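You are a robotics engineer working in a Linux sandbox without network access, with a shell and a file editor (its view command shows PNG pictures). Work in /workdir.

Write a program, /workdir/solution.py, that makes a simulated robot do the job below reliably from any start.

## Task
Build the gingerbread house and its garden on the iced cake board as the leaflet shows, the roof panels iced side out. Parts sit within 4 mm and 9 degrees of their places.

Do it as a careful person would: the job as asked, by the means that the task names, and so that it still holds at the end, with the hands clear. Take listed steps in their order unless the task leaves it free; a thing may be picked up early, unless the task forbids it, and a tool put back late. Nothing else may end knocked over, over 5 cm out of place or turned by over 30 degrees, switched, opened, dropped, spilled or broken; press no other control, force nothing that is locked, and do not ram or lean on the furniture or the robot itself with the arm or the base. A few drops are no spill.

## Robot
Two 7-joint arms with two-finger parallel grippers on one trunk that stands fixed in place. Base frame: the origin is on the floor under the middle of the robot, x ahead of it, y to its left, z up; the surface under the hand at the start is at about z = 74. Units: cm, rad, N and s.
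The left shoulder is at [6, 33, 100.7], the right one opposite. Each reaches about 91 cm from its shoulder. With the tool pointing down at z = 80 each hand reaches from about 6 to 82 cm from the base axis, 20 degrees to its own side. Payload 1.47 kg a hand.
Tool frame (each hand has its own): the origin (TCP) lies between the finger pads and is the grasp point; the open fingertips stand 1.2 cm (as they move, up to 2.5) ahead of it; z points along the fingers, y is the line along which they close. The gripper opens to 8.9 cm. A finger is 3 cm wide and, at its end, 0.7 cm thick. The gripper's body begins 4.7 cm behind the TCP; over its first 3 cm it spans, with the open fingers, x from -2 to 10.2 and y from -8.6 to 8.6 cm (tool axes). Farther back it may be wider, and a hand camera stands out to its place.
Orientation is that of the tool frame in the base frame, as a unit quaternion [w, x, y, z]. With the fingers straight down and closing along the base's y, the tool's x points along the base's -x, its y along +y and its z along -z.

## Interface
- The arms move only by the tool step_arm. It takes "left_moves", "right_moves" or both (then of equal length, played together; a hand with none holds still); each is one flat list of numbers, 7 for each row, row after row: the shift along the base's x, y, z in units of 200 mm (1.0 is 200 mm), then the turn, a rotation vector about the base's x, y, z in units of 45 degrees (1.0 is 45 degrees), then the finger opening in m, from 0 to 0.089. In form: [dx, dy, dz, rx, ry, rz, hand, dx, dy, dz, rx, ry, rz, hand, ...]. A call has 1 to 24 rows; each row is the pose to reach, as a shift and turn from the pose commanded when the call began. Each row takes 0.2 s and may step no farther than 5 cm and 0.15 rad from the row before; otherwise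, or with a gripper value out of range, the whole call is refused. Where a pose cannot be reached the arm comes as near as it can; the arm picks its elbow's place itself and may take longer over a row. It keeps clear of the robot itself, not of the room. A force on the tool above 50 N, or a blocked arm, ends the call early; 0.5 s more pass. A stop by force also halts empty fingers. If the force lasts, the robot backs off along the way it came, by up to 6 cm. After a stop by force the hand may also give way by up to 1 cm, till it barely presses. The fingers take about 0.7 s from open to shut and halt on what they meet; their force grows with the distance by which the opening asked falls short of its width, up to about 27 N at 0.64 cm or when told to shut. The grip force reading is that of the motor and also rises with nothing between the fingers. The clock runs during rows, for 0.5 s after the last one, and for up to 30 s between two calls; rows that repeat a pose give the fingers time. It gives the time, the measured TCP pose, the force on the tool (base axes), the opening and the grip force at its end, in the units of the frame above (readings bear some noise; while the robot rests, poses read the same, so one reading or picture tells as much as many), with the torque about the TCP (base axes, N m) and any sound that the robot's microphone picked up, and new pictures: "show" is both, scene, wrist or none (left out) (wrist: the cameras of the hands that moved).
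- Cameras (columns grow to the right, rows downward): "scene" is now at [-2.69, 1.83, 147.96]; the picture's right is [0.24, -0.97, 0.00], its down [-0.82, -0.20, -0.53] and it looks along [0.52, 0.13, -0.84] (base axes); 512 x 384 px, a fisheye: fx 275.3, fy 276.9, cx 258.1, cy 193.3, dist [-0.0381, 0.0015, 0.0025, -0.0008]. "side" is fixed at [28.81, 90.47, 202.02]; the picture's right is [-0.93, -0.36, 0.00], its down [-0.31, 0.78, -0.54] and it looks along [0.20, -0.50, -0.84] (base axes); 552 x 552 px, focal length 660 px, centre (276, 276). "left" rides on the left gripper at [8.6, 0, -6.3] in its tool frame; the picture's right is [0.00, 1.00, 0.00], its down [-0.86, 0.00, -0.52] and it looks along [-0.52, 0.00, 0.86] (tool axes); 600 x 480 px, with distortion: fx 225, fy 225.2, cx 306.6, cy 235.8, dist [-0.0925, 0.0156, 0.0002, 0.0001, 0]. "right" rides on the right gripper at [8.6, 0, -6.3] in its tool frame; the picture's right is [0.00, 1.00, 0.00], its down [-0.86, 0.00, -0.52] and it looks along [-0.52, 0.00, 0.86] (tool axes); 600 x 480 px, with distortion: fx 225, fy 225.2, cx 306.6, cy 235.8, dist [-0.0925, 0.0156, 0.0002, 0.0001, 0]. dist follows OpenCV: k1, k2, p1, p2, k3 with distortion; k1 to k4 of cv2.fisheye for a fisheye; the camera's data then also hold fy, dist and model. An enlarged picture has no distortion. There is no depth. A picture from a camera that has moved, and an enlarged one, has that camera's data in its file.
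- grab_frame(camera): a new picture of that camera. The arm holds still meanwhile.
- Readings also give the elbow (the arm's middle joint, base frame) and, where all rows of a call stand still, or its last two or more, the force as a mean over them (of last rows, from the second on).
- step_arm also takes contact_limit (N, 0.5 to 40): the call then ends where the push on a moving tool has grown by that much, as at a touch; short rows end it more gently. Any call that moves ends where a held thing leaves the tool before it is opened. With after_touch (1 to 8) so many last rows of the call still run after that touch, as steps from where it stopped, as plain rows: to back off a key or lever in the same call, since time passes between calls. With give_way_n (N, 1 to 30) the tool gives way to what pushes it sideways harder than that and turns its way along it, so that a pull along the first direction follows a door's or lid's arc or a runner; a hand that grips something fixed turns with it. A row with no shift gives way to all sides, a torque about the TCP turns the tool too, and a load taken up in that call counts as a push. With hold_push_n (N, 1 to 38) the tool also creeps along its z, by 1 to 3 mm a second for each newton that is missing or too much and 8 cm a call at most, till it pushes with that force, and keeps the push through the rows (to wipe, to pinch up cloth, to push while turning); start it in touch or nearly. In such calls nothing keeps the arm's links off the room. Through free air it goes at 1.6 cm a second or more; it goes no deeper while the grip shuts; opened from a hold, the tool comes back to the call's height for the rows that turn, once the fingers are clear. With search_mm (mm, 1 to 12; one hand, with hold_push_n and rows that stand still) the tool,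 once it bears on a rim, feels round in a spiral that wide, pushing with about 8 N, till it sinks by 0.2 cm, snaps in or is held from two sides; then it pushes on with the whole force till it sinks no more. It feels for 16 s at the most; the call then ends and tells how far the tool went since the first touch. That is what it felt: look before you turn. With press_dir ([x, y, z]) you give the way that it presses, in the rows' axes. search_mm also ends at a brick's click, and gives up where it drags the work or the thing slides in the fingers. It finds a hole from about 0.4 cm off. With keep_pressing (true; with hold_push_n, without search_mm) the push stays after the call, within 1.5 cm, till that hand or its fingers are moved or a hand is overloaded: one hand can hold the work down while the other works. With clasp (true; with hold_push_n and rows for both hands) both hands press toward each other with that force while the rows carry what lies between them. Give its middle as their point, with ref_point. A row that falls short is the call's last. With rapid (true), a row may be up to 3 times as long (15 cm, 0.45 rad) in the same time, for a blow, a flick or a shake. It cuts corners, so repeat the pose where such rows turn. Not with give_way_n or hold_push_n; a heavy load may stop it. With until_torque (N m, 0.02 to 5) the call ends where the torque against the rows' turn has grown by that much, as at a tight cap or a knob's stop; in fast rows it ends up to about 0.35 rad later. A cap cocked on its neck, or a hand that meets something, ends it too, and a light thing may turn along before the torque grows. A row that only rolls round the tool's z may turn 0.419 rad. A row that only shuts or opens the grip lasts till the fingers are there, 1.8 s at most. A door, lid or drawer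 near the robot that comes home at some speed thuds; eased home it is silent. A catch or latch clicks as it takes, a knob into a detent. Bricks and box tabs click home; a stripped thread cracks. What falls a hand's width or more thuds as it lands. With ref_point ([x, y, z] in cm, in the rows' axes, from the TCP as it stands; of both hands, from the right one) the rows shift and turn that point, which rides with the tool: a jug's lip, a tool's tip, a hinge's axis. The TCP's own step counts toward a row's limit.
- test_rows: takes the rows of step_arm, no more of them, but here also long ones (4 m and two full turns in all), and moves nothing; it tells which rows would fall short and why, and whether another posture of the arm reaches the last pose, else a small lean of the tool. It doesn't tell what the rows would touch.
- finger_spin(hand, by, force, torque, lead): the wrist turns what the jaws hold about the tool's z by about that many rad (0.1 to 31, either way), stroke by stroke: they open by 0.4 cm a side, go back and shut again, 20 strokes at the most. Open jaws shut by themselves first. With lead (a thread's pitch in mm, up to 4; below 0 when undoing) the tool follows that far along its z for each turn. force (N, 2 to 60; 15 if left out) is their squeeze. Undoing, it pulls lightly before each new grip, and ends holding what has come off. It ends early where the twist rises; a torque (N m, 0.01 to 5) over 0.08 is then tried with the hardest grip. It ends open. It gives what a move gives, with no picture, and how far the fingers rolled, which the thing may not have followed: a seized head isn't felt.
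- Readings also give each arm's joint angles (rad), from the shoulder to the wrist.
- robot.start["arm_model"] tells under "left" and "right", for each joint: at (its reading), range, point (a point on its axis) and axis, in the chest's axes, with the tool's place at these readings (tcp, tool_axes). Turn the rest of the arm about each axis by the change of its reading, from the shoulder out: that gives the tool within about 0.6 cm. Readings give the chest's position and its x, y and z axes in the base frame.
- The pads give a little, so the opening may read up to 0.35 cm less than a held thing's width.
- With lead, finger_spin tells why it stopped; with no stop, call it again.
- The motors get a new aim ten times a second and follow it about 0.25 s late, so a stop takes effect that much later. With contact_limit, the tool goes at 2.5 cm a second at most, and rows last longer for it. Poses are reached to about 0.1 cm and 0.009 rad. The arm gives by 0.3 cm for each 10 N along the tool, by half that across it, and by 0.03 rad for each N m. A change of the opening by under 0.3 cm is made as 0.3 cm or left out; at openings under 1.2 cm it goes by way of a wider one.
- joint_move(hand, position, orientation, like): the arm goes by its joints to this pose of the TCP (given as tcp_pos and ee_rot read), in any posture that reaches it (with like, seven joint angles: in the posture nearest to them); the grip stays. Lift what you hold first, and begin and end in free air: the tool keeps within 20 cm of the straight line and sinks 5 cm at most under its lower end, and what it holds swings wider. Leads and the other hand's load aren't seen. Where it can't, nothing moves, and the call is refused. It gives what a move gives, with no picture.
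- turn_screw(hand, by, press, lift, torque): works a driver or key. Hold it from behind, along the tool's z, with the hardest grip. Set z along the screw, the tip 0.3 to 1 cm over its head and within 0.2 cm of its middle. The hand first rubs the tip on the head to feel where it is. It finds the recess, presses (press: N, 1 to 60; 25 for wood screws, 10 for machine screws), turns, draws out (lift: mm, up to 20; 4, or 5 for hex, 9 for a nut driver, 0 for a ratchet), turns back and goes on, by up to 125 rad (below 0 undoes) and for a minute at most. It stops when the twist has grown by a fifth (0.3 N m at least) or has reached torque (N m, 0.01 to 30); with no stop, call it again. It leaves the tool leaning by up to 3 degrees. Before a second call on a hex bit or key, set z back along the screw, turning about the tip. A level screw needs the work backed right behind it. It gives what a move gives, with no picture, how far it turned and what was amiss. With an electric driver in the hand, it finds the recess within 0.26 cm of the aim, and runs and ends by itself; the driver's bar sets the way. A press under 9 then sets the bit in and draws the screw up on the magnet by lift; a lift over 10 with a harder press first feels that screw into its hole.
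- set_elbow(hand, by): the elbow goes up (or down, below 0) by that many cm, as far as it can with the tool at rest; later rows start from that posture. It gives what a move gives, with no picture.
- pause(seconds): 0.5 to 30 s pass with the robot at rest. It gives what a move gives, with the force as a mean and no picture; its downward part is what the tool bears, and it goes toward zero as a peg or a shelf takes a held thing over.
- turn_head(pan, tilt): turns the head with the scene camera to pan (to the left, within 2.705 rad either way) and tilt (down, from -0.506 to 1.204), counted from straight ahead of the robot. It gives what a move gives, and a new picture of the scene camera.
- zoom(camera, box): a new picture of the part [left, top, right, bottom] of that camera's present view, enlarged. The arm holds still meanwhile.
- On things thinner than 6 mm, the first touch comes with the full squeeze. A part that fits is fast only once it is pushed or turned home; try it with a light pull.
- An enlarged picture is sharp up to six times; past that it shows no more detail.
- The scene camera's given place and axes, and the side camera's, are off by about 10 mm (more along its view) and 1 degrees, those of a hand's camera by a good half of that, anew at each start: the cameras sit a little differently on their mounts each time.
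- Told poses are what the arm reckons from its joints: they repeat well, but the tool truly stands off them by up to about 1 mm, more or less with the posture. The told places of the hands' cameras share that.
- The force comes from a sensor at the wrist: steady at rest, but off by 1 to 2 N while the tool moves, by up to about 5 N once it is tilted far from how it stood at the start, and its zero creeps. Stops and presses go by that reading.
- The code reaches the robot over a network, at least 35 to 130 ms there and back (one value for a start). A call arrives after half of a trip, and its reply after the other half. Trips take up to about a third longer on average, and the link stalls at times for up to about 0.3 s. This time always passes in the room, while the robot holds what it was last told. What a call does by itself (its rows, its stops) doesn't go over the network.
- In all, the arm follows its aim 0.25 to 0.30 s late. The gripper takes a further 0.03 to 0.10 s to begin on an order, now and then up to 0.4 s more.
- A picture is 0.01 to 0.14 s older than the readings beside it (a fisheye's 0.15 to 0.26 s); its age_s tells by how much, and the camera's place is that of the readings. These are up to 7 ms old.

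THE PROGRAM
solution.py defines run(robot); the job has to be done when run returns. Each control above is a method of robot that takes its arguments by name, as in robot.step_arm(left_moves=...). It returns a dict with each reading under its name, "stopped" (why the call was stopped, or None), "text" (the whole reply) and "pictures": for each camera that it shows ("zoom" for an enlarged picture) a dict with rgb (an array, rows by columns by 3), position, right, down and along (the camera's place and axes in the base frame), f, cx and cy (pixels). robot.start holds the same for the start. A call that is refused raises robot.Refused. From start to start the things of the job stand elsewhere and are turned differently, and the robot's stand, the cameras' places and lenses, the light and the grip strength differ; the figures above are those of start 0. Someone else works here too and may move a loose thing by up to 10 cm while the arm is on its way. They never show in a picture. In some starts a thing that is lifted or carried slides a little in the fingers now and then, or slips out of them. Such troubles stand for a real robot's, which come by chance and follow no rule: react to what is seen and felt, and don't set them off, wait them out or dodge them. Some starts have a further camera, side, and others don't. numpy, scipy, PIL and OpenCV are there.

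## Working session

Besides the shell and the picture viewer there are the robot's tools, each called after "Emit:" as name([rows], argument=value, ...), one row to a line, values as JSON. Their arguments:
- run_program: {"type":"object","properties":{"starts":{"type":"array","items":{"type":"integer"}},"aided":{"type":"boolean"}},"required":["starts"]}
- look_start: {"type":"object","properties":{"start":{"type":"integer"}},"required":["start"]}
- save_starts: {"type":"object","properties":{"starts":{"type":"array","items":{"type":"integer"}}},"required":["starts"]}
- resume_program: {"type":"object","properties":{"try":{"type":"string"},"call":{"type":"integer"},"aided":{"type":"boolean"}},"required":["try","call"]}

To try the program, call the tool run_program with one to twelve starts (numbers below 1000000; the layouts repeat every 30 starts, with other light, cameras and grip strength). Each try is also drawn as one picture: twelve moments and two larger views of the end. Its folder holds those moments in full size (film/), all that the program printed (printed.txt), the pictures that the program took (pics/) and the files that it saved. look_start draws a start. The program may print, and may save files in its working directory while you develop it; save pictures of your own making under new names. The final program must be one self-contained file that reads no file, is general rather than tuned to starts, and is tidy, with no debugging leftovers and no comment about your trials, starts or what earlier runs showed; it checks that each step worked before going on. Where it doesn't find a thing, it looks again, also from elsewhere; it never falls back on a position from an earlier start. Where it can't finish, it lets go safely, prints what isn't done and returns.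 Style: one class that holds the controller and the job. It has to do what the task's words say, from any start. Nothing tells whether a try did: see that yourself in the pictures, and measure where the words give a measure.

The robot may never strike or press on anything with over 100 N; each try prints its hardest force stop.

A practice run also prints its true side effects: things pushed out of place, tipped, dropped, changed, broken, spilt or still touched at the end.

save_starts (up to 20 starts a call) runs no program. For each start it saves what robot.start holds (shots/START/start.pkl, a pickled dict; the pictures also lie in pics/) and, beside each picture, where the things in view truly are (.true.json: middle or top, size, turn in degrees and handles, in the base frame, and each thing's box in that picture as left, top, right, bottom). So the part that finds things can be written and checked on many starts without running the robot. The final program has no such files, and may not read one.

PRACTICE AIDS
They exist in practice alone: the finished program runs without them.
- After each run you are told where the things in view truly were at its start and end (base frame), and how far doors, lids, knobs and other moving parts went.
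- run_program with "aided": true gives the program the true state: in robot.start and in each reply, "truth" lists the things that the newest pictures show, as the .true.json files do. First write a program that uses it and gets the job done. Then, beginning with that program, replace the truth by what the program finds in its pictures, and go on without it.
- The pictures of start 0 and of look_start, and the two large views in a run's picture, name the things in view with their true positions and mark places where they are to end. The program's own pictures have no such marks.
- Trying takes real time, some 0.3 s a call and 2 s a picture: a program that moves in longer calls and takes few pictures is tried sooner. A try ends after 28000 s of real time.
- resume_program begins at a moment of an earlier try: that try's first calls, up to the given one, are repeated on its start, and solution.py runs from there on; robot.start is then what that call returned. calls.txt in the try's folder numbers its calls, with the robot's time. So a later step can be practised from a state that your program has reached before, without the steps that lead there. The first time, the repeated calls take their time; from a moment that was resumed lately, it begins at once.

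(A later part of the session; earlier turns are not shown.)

```bash
cd /workdir; sed -n 160,192p src/e_move.py; sed -n 1,62p src/f_see.py; cat src/g_ready.py src/h_layout.py
```

```text
            sagged = [apply(raised(pose, -2.5), body) for body in load]
            return self.headroom(relief.wide, np.vstack([apply(pose, points), self.arm_points(hand, pose), *sagged])) > 1.5

        def even(distance, turn):
            return np.linspace(0, 1, int(max(distance / 2, turn / 10)) + 2)

        def lifted(pose, height):
            return self.within_reach(hand, raised(pose, max(0, height - pose[2, 3])))

        for _ in range(2):
            if abs(self.state[f"{hand.name}_joint angles"][2]) > 0.5:
                self.state = self.robot.set_elbow(hand=hand.name, by=15)
            start = self.tool(hand)
            for height in np.arange(min(start[2, 3], goal[2, 3]), 118, 2.0):
                up, over = lifted(start, height), lifted(goal, height)
                way = self.between(hand, up, over, even)
                wrists = self.wrist(hand, np.array(way))
                if np.all(wrists.skew < 12 + 2 * np.maximum(wrists.bend, 0)) and all(map(clear, way)):
                    break
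            if self.glide(hand, up, over, goal, stride=3.0 if load else 4.5, rest=rest):
                raise Trouble(f"the {hand.name} hand was stopped on its way")
            miss = six_of(inv(goal) @ self.tool(hand))
            if norm(miss[:3]) < 0.6 and norm(miss[3:]) < 3:
                return
            self.glide(hand, lifted(self.tool(hand), 106))
            self.fold(hand, hand.rest)
        raise Trouble(f"the {hand.name} hand did not get where it should")

    def withdraw(self):
        """Takes the working hand back to its rest, out of the other one's way."""
        if self.busy is not None:
            self.travel(self.busy, self.busy.rest)
            self.busy = None
    # ------------------------------------------------------------ seeing

    def new_view(self, hand, picture):
        told = frame(*picture["position"])
        axes = np.array([picture["right"], picture["down"], picture["along"]]).T
        told[:3, :3] = Rotation.from_matrix(axes).as_matrix()
        logs = np.log(cv2.GaussianBlur(picture["rgb"].astype(np.float32), (0, 0), 0.7) + 12)
        gripper = mesh(*sum(hand_solids(self.opening(hand)), []))
        return Record(hand=hand, told=told, camera=told, gripper=gripper, logs=logs,
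                      size=logs.shape[1::-1], f=picture["f"], centre=np.array([picture["cx"], picture["cy"]]))

    def snap(self, hand, points=None):
        """A picture from a hand's camera: all that it sees, or enlarged round the given points."""
        lens = hand.lens
        size = np.array(lens["rgb"].shape[1::-1], float)
        low, high = np.zeros(2), size
        if points is not None:
            seen = apply(inv(self.tool(hand) @ CAMERA @ nudge(hand.mount)), points)
            rays = np.clip(seen[:, :2] / np.maximum(seen[:, 2:], 1.0), -1.5, 1.5)
            r2 = np.sum(rays ** 2, axis=1, keepdims=True)
            pixels = rays * (1 + lens["dist"][0] * r2 + lens["dist"][1] * r2 ** 2) * lens["f"] + (lens["cx"], lens["cy"])
            low, high = np.clip([pixels.min(0) - 8, pixels.max(0) + 8], 0, size)
            span = size * np.clip(np.max((high - low) / size), 0.2, 1)
            low = np.clip((low + high - span) / 2, 0, size - span)
            high = low + span
        box = [int(edge) for edge in (*low, *high)]
        return self.new_view(hand, self.robot.zoom(camera=hand.name, box=box)["pictures"]["zoom"])

    def vantages(self, hand, point, distance, slants, sides):
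        """The free tool poses that give a view of a point, the best first.

        The camera stands slanted from the upright towards one of the sides, which count from the shoulder's.
        """
        relief, here = self.relief(), self.tool(hand)
        bearings = heading(hand.shoulder - point) + np.array(sides)
        choices = list(itertools.product(bearings, slants, (0, 6, 12), range(0, 360, 30)))
        poses = np.array([frame(*point, bearing, slant) @ hand_pose(0, 0, distance + more, spin, -18)
                          for bearing, slant, more, spin in choices]) @ frame(*-CAMERA[:3, 3])
        costs = (self.strain(hand, poses) + np.array(choices) @ (0, 1 / 30, 1 / 3, 0)
                 + Rotation.from_matrix(here[:3, :3].T @ poses[:, :3, :3]).magnitude() / 3)
        for index in np.argsort(costs)[:np.sum(costs < 10)]:
            sight = np.linspace(point, apply(poses[index], CAMERA[:3, 3]), 30)[5:]
            if (self.crowding(hand, raised(poses[index], -2), hand.gap, relief) == 0
                    and self.headroom(relief.exact, sight) > 0):
                yield poses[index]

    def all_round(self, hand, point, distance, slants, count, spin=0):
        """Some vantages that differ as much as the arm likes: in the camera's side, and with spin in its turn too."""
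        poses = list(self.vantages(hand, point, distance, slants, range(0, 360, 45)))
        if not poses:
            return []
        poses = np.array(poses)
        ways = (poses @ CAMERA)[:, :3, 3] - point
        marks = np.hstack([2 * unit(ways), spin * poses[:, :3, 0]])
        costs = self.strain(hand, poses) / 2 + norm(ways, axis=1) / 30 + np.arange(len(poses)) / len(poses) / 5
        chosen = [0]
        while len(chosen) < count:
            chosen.append(np.argmax(norm(marks[:, None] - marks[chosen], axis=-1).min(1) - costs))
        return sorted(poses[np.unique(chosen)], key=lambda pose: self.wrist(hand, pose).twist)

    def circle(self, hand, point, radius, distance, slants, count):
        """Pictures of what lies round a point from several sides. Near the board they are tied to it."""

    # ------------------------------------------------------------ getting ready

    def calibrate(self, hand):
        """Finds how the camera sits on its hand, from views of the board with the hand turned about."""
        point, sightings, worst = apply(self.board.local, (0, 0, ICING)), [], np.inf
        for pose in self.all_round(hand, point, 20, (5, 25, 40, 50), 5, spin=1):
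            view = self.look_from(hand, pose, point, 15)
            if self.track(self.board, view):
                sightings.append((view.told, self.eye(view) @ self.board.local))
                worst = self.reconcile(hand, sightings)
        if len(sightings) < 3 or worst > 8:
            raise Trouble(f"the {hand.name} camera's views of the board do not agree")

    def reconcile(self, hand, sightings):
        """Fits the camera's mount and the board's place to pairs of a told camera pose and the board as seen.

        Gives the worst miss, in units of what the arm is usually off.
        """
        def misses(x):
            board = self.board.local @ frame(*x[6:8], yaw=x[8])
            return np.concatenate([x[:6] / 0.6, *(six_of(inv(board) @ told @ nudge(x[:6]) @ seen) / np.repeat([0.05, 0.15], 3)
                                                  for told, seen in sightings)])

        best = least_squares(misses, np.r_[hand.mount, 0, 0, 0])
        hand.mount, self.board.local = best.x[:6], self.board.local @ frame(*best.x[6:8], yaw=best.x[8])
        return np.abs(best.fun).max()

    def track(self, plate, view):
        """Fits a plate to a new picture, and searches the picture if it is not where it was."""
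        before, enough = plate.local, 0.7 if plate is self.board else 0.5
        for reach in (0.6, 2.0):
            if self.fit_plate(plate, view, reach) > enough:
                return True
            plate.local = before
        view.tint = view.hand.tint
        if self.search_plate(plate, [view]) > enough:
            return True
        plate.local = before
        return False

    def inspect(self, plate, hand):
        """Looks a plate up, from farther off if it is not where it was."""
        for distance, radius in ((24, 17), (34, 34)):
            if self.track(plate, self.look_at(hand, raised(plate.local, 2)[:3, 3], radius, distance)):
                return
        raise Trouble(f"the {plate.name} is not to be seen")

    def confirm(self, plate, hand):
        """A picture from where the hand is, which must show the plate about where it was."""
        before, view = plate.local, self.snap(hand)
        if not self.track(plate, view):
            self.inspect(plate, hand)
        elif np.abs(apply(inv(before) @ plate.local, plate.bodies[0][0].verts) - plate.bodies[0][0].verts).max() < 1.5:
            return view
        raise Trouble(f"the {plate.name} has moved")

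    def survey(self):
        """Finds the table, the board, the racks and the gumdrops."""
        for hand in self.hands:
            self.fold(hand, hand.rest)
        views = [self.overview(hand, x, y) for hand, spots in ((self.right, ((45, -20), (66, -18))),
                                                               (self.left, ((45, 28), (66, 24)))) for x, y in spots]
        for plate in self.plates:
            if self.search_plate(plate, views) < 0.35:
                raise Trouble(f"the {plate.name} is not to be found")
        self.map_table(views)
        for rack in self.plates[1:]:
            self.calibrate(rack.hand)
            self.inspect(rack, rack.hand)
        self.map_table(views)
        for gumdrop in (part for part in self.parts if part.soft):
            seen = [point for view in views for point in self.blobs(view, gumdrop)]
            if seen:
                point = max(seen, key=lambda point: sum(norm(point - other) < 2 for other in seen))
                self.attach(gumdrop, self.carrier_at(point), self.rest_poses(point)[0][0])
            else:
                self.find(gumdrop)

    # ------------------------------------------------------------ bringing the plates within reach

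    def strays(self):
        """The parts that stand or lie on the table itself."""
        return [part for part in self.parts if part.on is None and part.local is not None]

    def corners(self, thing):
        """The outline of a plate on the table, or of a square round a part."""
        if any(thing is plate for plate in self.plates):
            return apply(thing.local, thing.bodies[0][0].verts)[:, :2]
        return self.middle(thing)[:2] + (thing.size / 2 + 0.3) * grid((-1, 1), (-1, 1))

    def apart(self, a, b, offsets):
        """The gap between the outlines of two things, with b shifted by the offsets."""
        axes = np.array([(np.cos(turn), np.sin(turn)) for thing in (a, b)
                         for turn in np.radians(heading(self.pose(thing)[:3, 0]) + np.arange(0, 360, 90))])
        gaps = (self.corners(b) @ axes.T).min(0) - (self.corners(a) @ axes.T).max(0)
        return np.max(gaps + offsets[..., :2] @ axes.T, axis=-1)

    def passes(self, a, b, start, end, margin=1.5):
        """Whether b gets by a on its way from one offset to another."""
        start, end = np.broadcast_arrays(start, end)
        least = min(margin, self.apart(a, b, np.zeros(2)) - 0.2)
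        return self.apart(a, b, np.linspace(start, end, 14)).min(0) > least

    def effort(self, plate, shifts):
        """For each shift of a plate, how hard the work at it would be, and the shift itself."""
        far = norm(shifts, axis=1)
        total = 0.35 * far + 3 * (far > 0)
        for part in self.parts:
            if part.done or part.soft or plate is not self.board and (part.rack is not plate or part.loose):
                continue
            spots, lift = (self.places(part), part.entry + 2) if plate is self.board else ([part.home], 8)
            total += np.min([cost + sum(self.strain(part.rack.hand, shifted(raised(plate.local @ spot @ grasp, up), shifts))
                                        for up in (0, lift)) / 2
                             for spot in spots for cost, grasp in self.grasps(part)], axis=0)
        room = cv2.erode(np.uint8(self.table & ~self.barred), disc(1.5 / CELL))
        on_table = sample(room, on_plan(self.corners(plate) + shifts[:, None, :2]), cv2.INTER_NEAREST).all(1)
        total[~on_table & (far > 0)] = np.inf
        for stray in self.strays():
            total += (30 if stray.stuck else 3) * ~self.passes(stray, plate, 0, shifts)
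        return total

    def plan_layout(self):
        """The shifts, in their order, that bring every part and place within easy reach."""
        shifts = grid(np.arange(-36, 10, 1.5), np.arange(-30, 30.1, 1.5), (0,))
        efforts = [self.effort(plate, shifts) for plate in self.plates]
        best, plan = np.inf, None
        for index in np.argsort(efforts[0])[:250]:
            total, moves, board = efforts[0][index], [(self.board, shifts[index])], shifts[index]
            if total + efforts[1].min() + efforts[2].min() >= best:
                break
            for rack, effort in zip(self.plates[1:], efforts[1:]):
                before = self.passes(self.board, rack, 0, shifts) & self.passes(self.board, rack, shifts, shifts - board)
                after = self.passes(self.board, rack, 0, -board) & self.passes(self.board, rack, -board, shifts - board)
                tight = np.maximum(5 - self.apart(self.board, rack, shifts - board), 0) ** 2 / 5
                costs = np.where(before | after, effort + tight, np.inf)
                choice = np.argmin(costs)
                total += costs[choice]
                moves.insert(len(moves) if after[choice] else 0, (rack, shifts[choice]))
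            (first, one), (second, other) = (move for move in moves if move[0] is not self.board)
            if total < best and self.passes(first, second, 0, -one) and self.passes(first, second, -one, other - one):
                best, plan = total, moves
        if plan is None:
            raise Trouble("the board and the racks cannot be brought within reach")
        return [(plate, shift) for plate, shift in plan if shift.any()]

    def arrange(self):
        """Draws the board and the racks within easy reach, after clearing parts out of their way."""
        self.release()
        plan = self.plan_layout()
        log("   layout", [(plate.name, shift) for plate, shift in plan])
        swept = np.zeros(PLAN.size[::-1], np.uint8)
        for plate, shift in plan:
            outline = on_plan(np.vstack([self.corners(plate), self.corners(plate) + shift[:2]]))
            cv2.fillConvexPoly(swept, cv2.convexHull(np.int32(outline)), 1)
        for plate, shift in plan:
            for stray in self.strays():
                if not (stray.stuck or self.passes(stray, plate, 0, shift)):
                    self.find(stray)
                    self.ferry(stray, swept > 0)
            self.drawn.append((plate, plate.local[:3, 3]))
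            self.slide(plate, plate.local[:3, 3] + shift)

    def put_back(self):
        """Slides the board and the racks back to where they stood, as far as their ways are free."""
        while self.drawn:
            plate, origin = self.drawn[-1]
            others = [other for other in self.plates + self.strays() if other is not plate]
            for share in (1, 0.8, 0.6):
                shift = share * (origin - plate.local[:3, 3])
                if all(self.passes(other, plate, 0, shift, 0.3) for other in others):
                    self.slide(plate, plate.local[:3, 3] + shift)
                    break
            self.drawn.pop()

    def slide(self, plate, goal):
        """Pinches a pair of a plate's rails and draws the plate to a point of the table."""
        for _ in range(4):
            shift = (goal - plate.local[:3, 3]) * (1, 1, 0)
            if norm(shift) < 1.0:
                return
            hand, pinch = self.choose_pinch(plate, shift)
            hand.gap = 3.2
            self.travel(hand, raised(plate.local @ pinch, 7), rest=2)
            before = plate.local
            if not self.track(plate, self.snap(hand)):
                self.inspect(plate, hand)
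            if norm((plate.local - before)[:3, 3]) > 1.0:
                continue
            start = plate.local @ pinch
            self.glide(hand, raised(start, 7), raised(start, 5))
            if not self.feel(hand, raised(start, 0.3), 6, 0.3):
                self.feel(hand, raised(start, -0.35), 3, 0.08)
            log("   pinch", self.tool(hand)[2, 3] - start[2, 3], self.state[hand.name + "_contact_force"])
            if self.tool(hand)[2, 3] < start[2, 3] + 0.1 and 1.2 < self.grip(hand, 0) < 1.9:
                self.attach(plate, hand)
                self.lift(hand, 0.2)
                self.feel(hand, shifted(self.tool(hand), shift), 20, 0.5)
                log("   slid", self.state[hand.name + "_contact_force"], self.tool(hand)[2, 3] - start[2, 3])
                self.lift(hand, -0.2)
                self.attach(plate, None)
            self.grip(hand, 2.8)
            self.lift(hand, 7, rest=2)
            if not self.track(plate, self.snap(hand)):
                self.inspect(plate, hand)
        raise Trouble(f"the {plate.name} does not slide")

    def choose_pinch(self, plate, shift):
        """The hand and its pose, in the plate's frame, for a pull that runs near the plate's middle."""
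        relief, options = self.relief(), []
        for part in self.parts:
            if part.name not in ("wall", "fence", "man", "roof panel") or plate is not self.board and part.rack is not plate:
                continue
            if plate is self.board and part.name == "roof panel":
                continue
            spot, spare = part.place if plate is self.board else part.home, part.foot / 2 - 1.5
            spare = min(spare, 1.2) if plate is self.board else spare
            for along, turn, hand in itertools.product((-spare, -spare / 2, 0, spare / 2, spare), (0, 180), self.hands):
                pinch = spot @ hand_pose(along, 0, 2.68, turn)
                pose = plate.local @ pinch
                lever = abs(np.cross(unit(shift), pose[:3, 3] - plate.local[:3, 3])[2])
                way = shifted(pose, np.outer((0, 0.5, 1, 0, 1), shift) + np.outer((0, 0, 0, 7, 7), (0, 0, 1)))
                twists = self.wrist(hand, way).twist
                cost = lever / 3 + self.strain(hand, way).max() + 0.3 * (hand is not self.busy)
                if cost < np.inf and np.ptp(twists) < 90:
                    options.append((cost + self.crowding(hand, pose, 3.2, relief) / 2, hand, pinch))
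        cost, hand, pinch = min(options, key=lambda option: option[0], default=(np.inf, None, None))
        if cost == np.inf:
            raise Trouble(f"no hold on the {plate.name}")
        return hand, pinch
```

```bash
cd /workdir; cat src/j_panels.py src/k_loose.py
```

```text
    # ------------------------------------------------------------ choosing how to hold a part

    @staticmethod
    def grasps(part):
        """The tool's poses, in a part's frame, with which the part can go into its place; each with its cost."""
        if part.name == "candy stick":
            return [(abs(x) / 2 + 5 * up, hand_pose(x, 0, part.grip + up, turn))
                    for turn in (0, 180) for x in (0, -2, 2, -4, 4) for up in (0, 0.15)]
        leans = (0,) if part.name == "roof panel" else (0, -12, 12, -24, 24)
        return [((lean / 12) ** 2, hand_pose(0, 0, part.grip, turn, lean)) for turn in (0, 180) for lean in leans]

    def holds(self, part):
        """All ways to hold a panel or the stick: by its faces from any side, or edge to edge."""
        holds = [Record(cost=cost, grasp=grasp, gap=3.0, width=part.width) for cost, grasp in self.grasps(part)]
        middle = part.cloud.mean(0)
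        for turn, lean, overlap in itertools.product((0, 180), range(0, 360, 15), (3.2, 2.0)):
            aimed = hand_pose(*middle, turn, lean)
            rim = apply(inv(aimed), part.bodies[0][0].verts)[:, 2].min()
            holds.append(Record(cost=3.7 - overlap, grasp=aimed @ frame(z=rim + overlap - 2.5), gap=3.0, width=part.width))
        for (height, across, width, gap), face, turn, lean in itertools.product(
                part.spans, (0, 180), (0, 180), (-55, -45, -30, 30, 45, 55)):
            corner = frame(z=height, yaw=face, roll=90) @ hand_pose(0, 0, 0.08 - THICK / 2, across + turn, lean)
            grasp = corner @ frame(x=-1.5 * np.sign(lean), z=-fingertip(width))
            holds.append(Record(cost=1.5, grasp=grasp, gap=gap, width=width))
        return holds

    @staticmethod
    def places(part):
        """Where on the board a part is let go. A roof panel stands steeper then, to leave the finger room."""
        if part.name == "roof panel":
            return [part.place @ frame(y=THICK / 2, z=0.13, roll=11) @ frame(y=-THICK / 2)]
        return [raised(part.place, 0.55 * (part.name == "candy stick")) @ frame(yaw=yaw)
                for yaw in range(0, 360, 15 if part.soft else 180)]

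    def choose_place(self, hand, part, grasp, relief):
        """The cost of putting a part down with a grasp, and which way round that is done best."""
        options = []
        for place in self.places(part):
            pose = self.board.local @ place @ grasp
            cost = self.strain(hand, pose) + self.strain(hand, raised(pose, part.entry + 1))
            if cost < np.inf and part.soft:
                cost += self.crowding(hand, raised(pose, 0.3), 2.6, relief)
            elif cost < np.inf:
                cost += self.crowding(hand, pose, 2.0, relief, part.name not in ("roof panel", "candy stick"))
            options.append((cost, place))
        return min(options, key=lambda option: option[0])

    def plan_placing(self, part):
        """The best way to take a part as it stands and bring it straight to its place."""
        if part.soft:
            return self.plan_gumdrop(part, (self.board.local @ part.place)[None, :3, 3], part.entry + 0.05, (0,))
        hand, relief, best = part.rack.hand, self.relief(part), Record(cost=np.inf)
        for cost, grasp in self.grasps(part):
            pose = self.pose(part) @ grasp
            cost += self.strain(hand, pose) + self.strain(hand, raised(pose, 6)) + self.crowding(hand, pose, 3.0, relief)
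            if cost < best.cost and pose[2, 2] < -0.6:
                onward, place = self.choose_place(hand, part, grasp, relief)
                twists = self.wrist(hand, np.array([self.tool(hand), pose, self.board.local @ place @ grasp])).twist
                cost += onward + np.abs(np.diff(twists)).sum() / 400
                if cost < best.cost:
                    best = Record(cost=cost, hand=hand, grasp=grasp, gap=3.0, width=part.width,
                                  place=self.board.local @ place)
        return best

    def free_table(self, part, near, avoid=None):
        """How much room there is at each point of the plan, and some roomy points near a given one."""
        bare = self.table & (self.relief(part).exact < TABLE + 0.2) & (True if avoid is None else ~avoid)
        room = cv2.distanceTransform(np.uint8(bare), cv2.DIST_L2, 3) * CELL
        points, space = plan_points(8).reshape(-1, 3), room[::8, ::8].ravel()
        costs = norm((points - near)[:, :2], axis=1) + 3 * np.maximum(part.size / 2 + 2 - space, 0)
        order = np.argsort(costs)
        return Record(room=room, points=points[order[space[order] > 4.5][:360:7]])

    @staticmethod
    def laid_out(part, attitude, free):
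        """A panel or the stick in an attitude on each of the free points, in all turns that leave room round it."""
        places = shifted(TURNS @ attitude, free.points[:, None]).reshape(-1, 4, 4)
        points = part.cloud @ places[:, :3, :3].mT + places[:, None, :3, 3]
        return places[sample(free.room, on_plan(points), cv2.INTER_NEAREST).min(1) > 2.5]

    def free_hands(self, point):
        """The hands that hold nothing, the one that is handier for a point first."""
        hands = [hand for hand in self.hands if self.load(hand) is None]
        return sorted(hands, key=lambda hand: norm(point - hand.shoulder) - 12 * (hand is self.busy))

    def easiest(self, hand, poses, gap, relief, extra=0):
        """The cost of the best of many tool poses, and that pose."""
        poses = poses.reshape(-1, 4, 4)
        costs = self.strain(hand, poses) + self.strain(hand, raised(poses, 6)) + extra
        best, choice = np.inf, None
        for index in np.argsort(costs)[:48]:
            if costs[index] < best:
                cost = costs[index] + self.crowding(hand, raised(poses[index], 0.1), gap, relief)
                if cost < best:
                    best, choice = cost, poses[index]
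        return best, choice

    def plan_gumdrop(self, gumdrop, points, rim, tilts):
        """The best way to take a gumdrop and stand it on one of some points.

        The fingertips stay over a rim there. Let go at one of the tilts, it rocks back upright.
        Without tilts it is only moved, and put down as it lay.
        """
        pose, relief = self.pose(gumdrop), self.relief(gumdrop)
        waist = apply(pose, (0, 0, WAIST))
        up = pose[:3, 2] if tilts else np.array([0.0, 0.0, 1.0])
        facings = [TURNS] if up[2] > 0.98 else [frame(yaw=heading(up) + yaw)[None] for yaw in (0, 180)]
        best = Record(cost=np.inf)
        for facing, lean, tilt, offset in itertools.product(facings, range(-60, 49, 6), tilts or [0], (0, -0.55, 0.55, -1.1, 1.1)):
            axis = (facing[0] @ hand_pose(0, 0, 0, 0, lean))[:3, :3].T @ up
            upright = lean if len(facing) > 1 else np.degrees(np.arctan2(-axis[0], -axis[2]))
            onward = upright - np.sign(upright) * tilt
            height = WAIST * np.cos(np.radians(tilt)) + 0.9 * np.sin(np.radians(tilt)) + 0.16 * (not tilts)
            leans = np.radians([lean, onward])
            rooms = np.array([waist[2] - self.floor_at(waist) - 0.1 - gumdrop.entry * (gumdrop.on is self.board), height - rim])
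            depth = np.min((rooms - 1.5 * np.abs(np.sin(leans)) + offset * np.sin(leans)) / np.cos(leans))
            cost = np.sum(leans ** 2) * 2 + (tilt / 20) ** 2 + offset ** 2 / 3 + (max(0.5 - depth, 0) / 0.2) ** 2
            if abs(onward) > 62 or depth < 0.1 or cost > best.cost:
                continue
            pad = frame(-offset, 0, depth - 2.5)
            for hand in self.free_hands(waist):
                there, take = self.easiest(hand, shifted(facing @ hand_pose(0, 0, 0, 0, lean) @ pad, waist), 3.0, relief)
                if cost + there < best.cost:
                    goals = shifted(TURNS @ hand_pose(0, 0, height, 0, onward) @ pad, points[:, None])
                    back, goal = self.easiest(hand, goals, 2.6, relief)
                    total = cost + there + back + 0.3 * (hand is not self.busy)
                    if total < best.cost:
                        place = goal @ inv(take) @ pose
                        best = Record(cost=total, hand=hand, grasp=inv(pose) @ take, gap=3.0, width=gumdrop.width,
                                      place=place, rest=level(place, TABLE) if tilts else place)
        return best

    def access(self, places, hands, relief, holds):
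        """For each of many places of a part, the cost of getting at it there with one of some holds."""
        ways = list(itertools.product(hands, holds))
        if not ways or not len(places):
            return np.inf
        strains = np.array([self.strain(hand, places @ hold.grasp) for hand, hold in ways])
        costs = np.full(len(places), np.inf)
        for index in np.argsort(strains.min(0))[:300]:
            way = strains[:, index].argmin()
            hand, hold = ways[way]
            pose = raised(places[index] @ hold.grasp, 0.1)
            costs[index] = strains[way, index] + self.crowding(hand, pose, hold.gap, relief)
        return costs

    def plan_turning(self, part, free):
        """The best way to bring a panel or the stick onto the free table: upright, on its side or flat.

        It is put down so that a hand gets at it for the next step.
        """
        def downward(attitude, hold):
            return -attitude[2, :3] @ hold.grasp[:3, 2]

        def suits(attitude, hold):
            return downward(attitude, hold) > 0.55 and apply(attitude @ hold.grasp, hand_skin(hold.gap)[0])[:, 2].min() > -0.05

        def resting(attitude):
            corners = apply(attitude, part.bodies[0][0].verts)
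            return shifted(attitude, -np.r_[corners.mean(0)[:2], corners[:, 2].min()])

        pose, relief, holds, best = self.pose(part), self.relief(part), self.holds(part), Record(cost=np.inf)
        attitudes = [(int(pitch % 180 > 0), resting(frame(pitch=pitch))) for pitch in part.stands]
        attitudes += [(2, resting(frame(roll=roll))) for roll in (-90, 90) if part.spans]
        for rank, attitude in attitudes:
            if best.cost < 30 * rank:
                break
            places = self.laid_out(part, attitude, free)
            suited = [hold for hold in holds if suits(attitude, hold)]
            if rank:
                onward = [hold for hold in suited if any(suits(aim, hold) for better, aim in attitudes if better < rank)]
            else:
                onward = [hold for hold in suited if downward(attitude, hold) > 0.99]
            extra = self.access(places, self.hands if rank else [part.rack.hand], relief, onward)
            for hold, hand in itertools.product(suited, self.free_hands(pose[:3, 3])):
                steep = np.array([downward(pose, hold), downward(attitude, hold)])
                cost = 30 * rank + hold.cost + 4 * np.sum((1 - steep) ** 2) + 0.3 * (hand is not self.busy)
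                if steep[0] > 0.55 and cost < best.cost:
                    cost += self.easiest(hand, pose @ hold.grasp, hold.gap, relief)[0]
                    if cost < best.cost:
                        back, goal = self.easiest(hand, places @ hold.grasp, hold.gap, relief, extra)
                        if cost + back < best.cost:
                            place = goal @ inv(hold.grasp)
                            best = Record(cost=cost + back, hand=hand, grasp=hold.grasp, gap=hold.gap, width=hold.width,
                                          place=place, rest=place)
        return best

    # ------------------------------------------------------------ finding loose parts

    def rest_poses(self, point):
        """How a gumdrop may rest with its middle at a point, each way with the slack that is left to it."""
        standing = frame(*point[:2], self.floor_at(point))
        lying = [standing @ frame(z=0.85, yaw=yaw, pitch=93) @ frame(z=-0.8) for yaw in range(0, 360, 45)]
        return [(standing, (1, 1, 0, 0, 0, 0))] + [(pose, (0, 1, 1, 30, 0, 0)) for pose in lying]

    def recognise(self, gumdrop, views, point):
        """Fits a gumdrop to close pictures: standing, lying or, failing that, leaning on something."""
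        (standing, slack), *lying = self.rest_poses(point)
        leaning = (0.5, 0.5, 0.5, 25, 25, 0)
        results = []
        for pose, slack in [(standing, slack), (standing, leaning), *lying, *((pose, leaning) for pose, _ in lying)]:
            gumdrop.on, gumdrop.local = None, pose
            results.append((self.fit(gumdrop, views, slack, 0.45) - 0.08 * (slack is leaning), gumdrop.local))
            support, best = max(results, key=lambda result: result[0])
            if support > (0.9 if len(results) < 2 + len(lying) else 0.75):
                break
        self.attach(gumdrop, self.carrier_at(point), best)
        if support < 0.45:
            self.lose(gumdrop)
        return support >= 0.45

    def examine_gumdrop(self, hand, gumdrop, point):
        views = self.circle(hand, point, 5, 14, (10, 30, 45, 60), 2)
        return any(self.recognise(gumdrop, views, seen) for view in views for seen in self.blobs(view, gumdrop)[:2])

    def agreement(self, part, clues, poses):
        """For many poses of a part, how well it lies on its colour and covers the unexplained patches."""
        total = 0
        for clue in clues:
            seen = np.float32(self.eye(clue.view) @ poses)
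            points = np.float32(part.cloud) @ seen[:, :3, :3].mT + seen[:, None, :3, 3]
            pixels = np.float32(project(clue.view, points))
            hidden = ~inside(clue.view, pixels) | (sample(clue.near, pixels, cv2.INTER_NEAREST) * (points[..., 2] - 0.8) > 1)
            total += np.where(hidden, 0.7, sample(clue.colour, pixels)).mean(1) / len(clues)
            squares = (dot(pixels, pixels)[..., None] - 2 * pixels @ clue.spots.T).min(1) + dot(clue.spots, clue.spots)
            apart = np.sqrt(np.abs(squares)) * points[..., 2].mean(1, keepdims=True) / clue.view.f
            total += clue.weight * np.mean(1 / (1 + (apart / (0.3 + part.size / 16)) ** 4), axis=1)
        return total - np.maximum(TABLE - (poses[:, 2, :3] @ part.cloud.T).min(1) - poses[:, 2, 3], 0)

    def climb(self, part, clues, poses):
        """Betters each of some poses by random steps that grow finer. Gives them with the best first."""
        middle = frame(*part.cloud.mean(0))
        for step in np.geomspace(1, 0.1, 18):
            steps = self.chance.normal(0, step * np.repeat([part.size / 16, 14], 3), (len(poses), 10, 6))
            steps[:, 0] = 0
            tried = poses[:, None] @ middle @ nudge(steps) @ inv(middle)
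            merits = self.agreement(part, clues, tried.reshape(-1, 4, 4)).reshape(len(poses), -1)
            poses = tried[np.arange(len(poses)), merits.argmax(1)]
        return poses[np.argsort(-merits.max(1))]

    def clues(self, part, views):
        """For each picture that shows an unexplained patch of a part's colour, what it tells of the part."""
        clues = []
        for view in views:
            every, fresh, near = self.stains(view, part)
            count, labels, stats, _ = cv2.connectedComponentsWithStats(cv2.morphologyEx(fresh, cv2.MORPH_OPEN, disc(1)))
            if count > 1:
                areas = stats[1:, cv2.CC_STAT_AREA]
                spots = np.argwhere(np.isin(labels, 1 + np.flatnonzero(areas > areas.max() / 4)))[:, ::-1]
                clues.append(Record(view=view, near=np.float32(near), colour=cv2.GaussianBlur(np.float32(every), (0, 0), 2),
                                    spots=np.float32(self.chance.choice(spots, 40)), weight=len(spots) ** 0.5))
        total = sum(clue.weight for clue in clues)
        for clue in clues:
            clue.weight /= total
        return clues

    def locate(self, part, views, point, guess):
        """Finds a panel or the stick, in whatever attitude, from several pictures of a point."""
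        clues = self.clues(part, views)
        if len(clues) < 2:
            return False
        middle = frame(*part.cloud.mean(0))
        spread = self.chance.normal(0, (2, 2, 3, 90, 90, 90), (1500, 6))
        poses = shifted(nudge(spread), point + (0, 0, 2)) @ inv(middle)
        poses = self.climb(part, clues, poses[np.argsort(-self.agreement(part, clues, poses))[:20]])
        poses = self.climb(part, clues, np.array([poses[0] @ middle @ frame(pitch=pitch) @ inv(middle)
                                                  for pitch in range(0, 360, 20)]))
        starts = []
        for pose in poses:
            if len(starts) < 3 and all(angle_between(pose[:3, 2], other[:3, 2]) > 30 for other in starts):
                starts.append(pose)
        results = []
        for start in starts + [guess] * (guess is not None):
            part.local = start
            support = self.fit(part, views, (0.6, 0.6, 0.6, 8, 8, 8), 0.6)
            merit = self.agreement(part, clues, part.local[None])[0]
            log("   located", round(merit, 2), round(support, 2), pose_text(part.local))
            results.append((merit + support / 2, part.local))
        merit, pose = max(results, key=lambda result: result[0])
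        part.local = None
        return merit > 1.7 and self.note(part, pose)

    def examine_panel(self, hand, part, point, guess):
        """Tries the poses in which a panel or the stick is likely to be, and then all others."""
        views = self.circle(hand, point + (0, 0, 2), 3 + 0.7 * part.size, 12 + part.size, (10, 25, 40, 55), 3)
        middle = part.cloud.mean(0)
        for pose in (guess, self.board.local @ part.place, part.rack.local @ part.home):
            if views and pose is not None and norm((apply(pose, middle) - point)[:2]) < 3:
                part.local = pose
                support = self.fit(part, views, (0.4, 0.4, 0.2, 3, 3, 3), 0.5)
                log("   expected", round(support, 2), round(self.coverage(part, views), 2))
                if support > 0.65 and self.coverage(part, views) > 0.5:
                    return self.note(part, part.local)
        part.local = None
        return self.locate(part, views, point, guess)

    def note(self, part, pose):
        """Takes a fitted pose for that of a panel or the stick, as far as the part can lie so."""
        middle = frame(*part.cloud.mean(0))
        if part.name == "candy stick":
            pose = frame(*pose[:3, 3], heading(pose[:3, 0]), -np.degrees(np.arcsin(pose[2, 0])))
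        elif part.name == "roof panel" and pose[2, 2] < 0:
            pose = pose @ middle @ frame(pitch=180) @ inv(middle)
        corners = apply(pose, part.bodies[0][0].verts)
        sunk = self.floor_at(corners[corners[:, 2].argmin()]) - corners[:, 2].min()
        self.attach(part, self.carrier_at(apply(pose, middle[:3, 3])), raised(pose, np.clip(sunk, 0, 0.5)))
        return True

    def examine(self, part, point, guess=None):
        """Takes a close look at a place. Tells whether the part is there."""
        for hand in self.free_hands(point):
            part.near, hand.gap = point, 6.0
            if self.examine_gumdrop(hand, part, point) if part.soft else self.examine_panel(hand, part, point, guess):
                return True
            if self.busy is hand:
                break
        return False

    def wide_views(self, near):
        """Pictures of the whole table, one by one, beginning above a point."""
        spots = grid((42, 68), (-45, -15, 15, 45), (TABLE,))
        for spot in [np.clip(near, spots.min(0), spots.max(0)), *sorted(spots, key=lambda spot: norm(spot - near))]:
            for hand in self.free_hands(spot):
                if hand.side * spot[1] > -8:
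                    hand.gap = 8.9
                    yield self.overview(hand, *spot[:2])
                    break

    def find(self, part):
        """Finds how a loose part lies: where it was last seen, or else anywhere on the table."""
        guess = None if part.local is None else self.pose(part)
        self.lose(part)
        if guess is not None and self.examine(part, part.near, guess):
            return
        near = self.plates[2].local[:3, 3] if part.near is None else part.near
        for view in self.wide_views(near):
            if any(self.examine(part, point) for point in self.blobs(view, part)[:2]):
                return
        part.near = near
        raise Trouble(f"the {part.name} is not to be found")

    def misplacement(self, part):
        """How far a part's middle is from where it belongs, and by how much the part is turned."""
        miss = inv(self.board.local @ part.place) @ self.pose(part)
        middle = np.zeros(3) if part.soft else part.cloud.mean(0)
        lengthwise, upward = np.degrees(np.arccos(np.clip([abs(miss[0, 0]), miss[2, 2]], -1, 1)))
        angle = upward if part.soft else lengthwise if part.name == "candy stick" else max(lengthwise, upward)
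        return norm(apply(miss, middle) - middle), angle

    def seated(self, part):
        distance, angle = self.misplacement(part)
        log("   misplacement", round(distance, 2), round(angle, 1))
        return distance < (0.2 if part.soft else 0.36) and angle < 5
```

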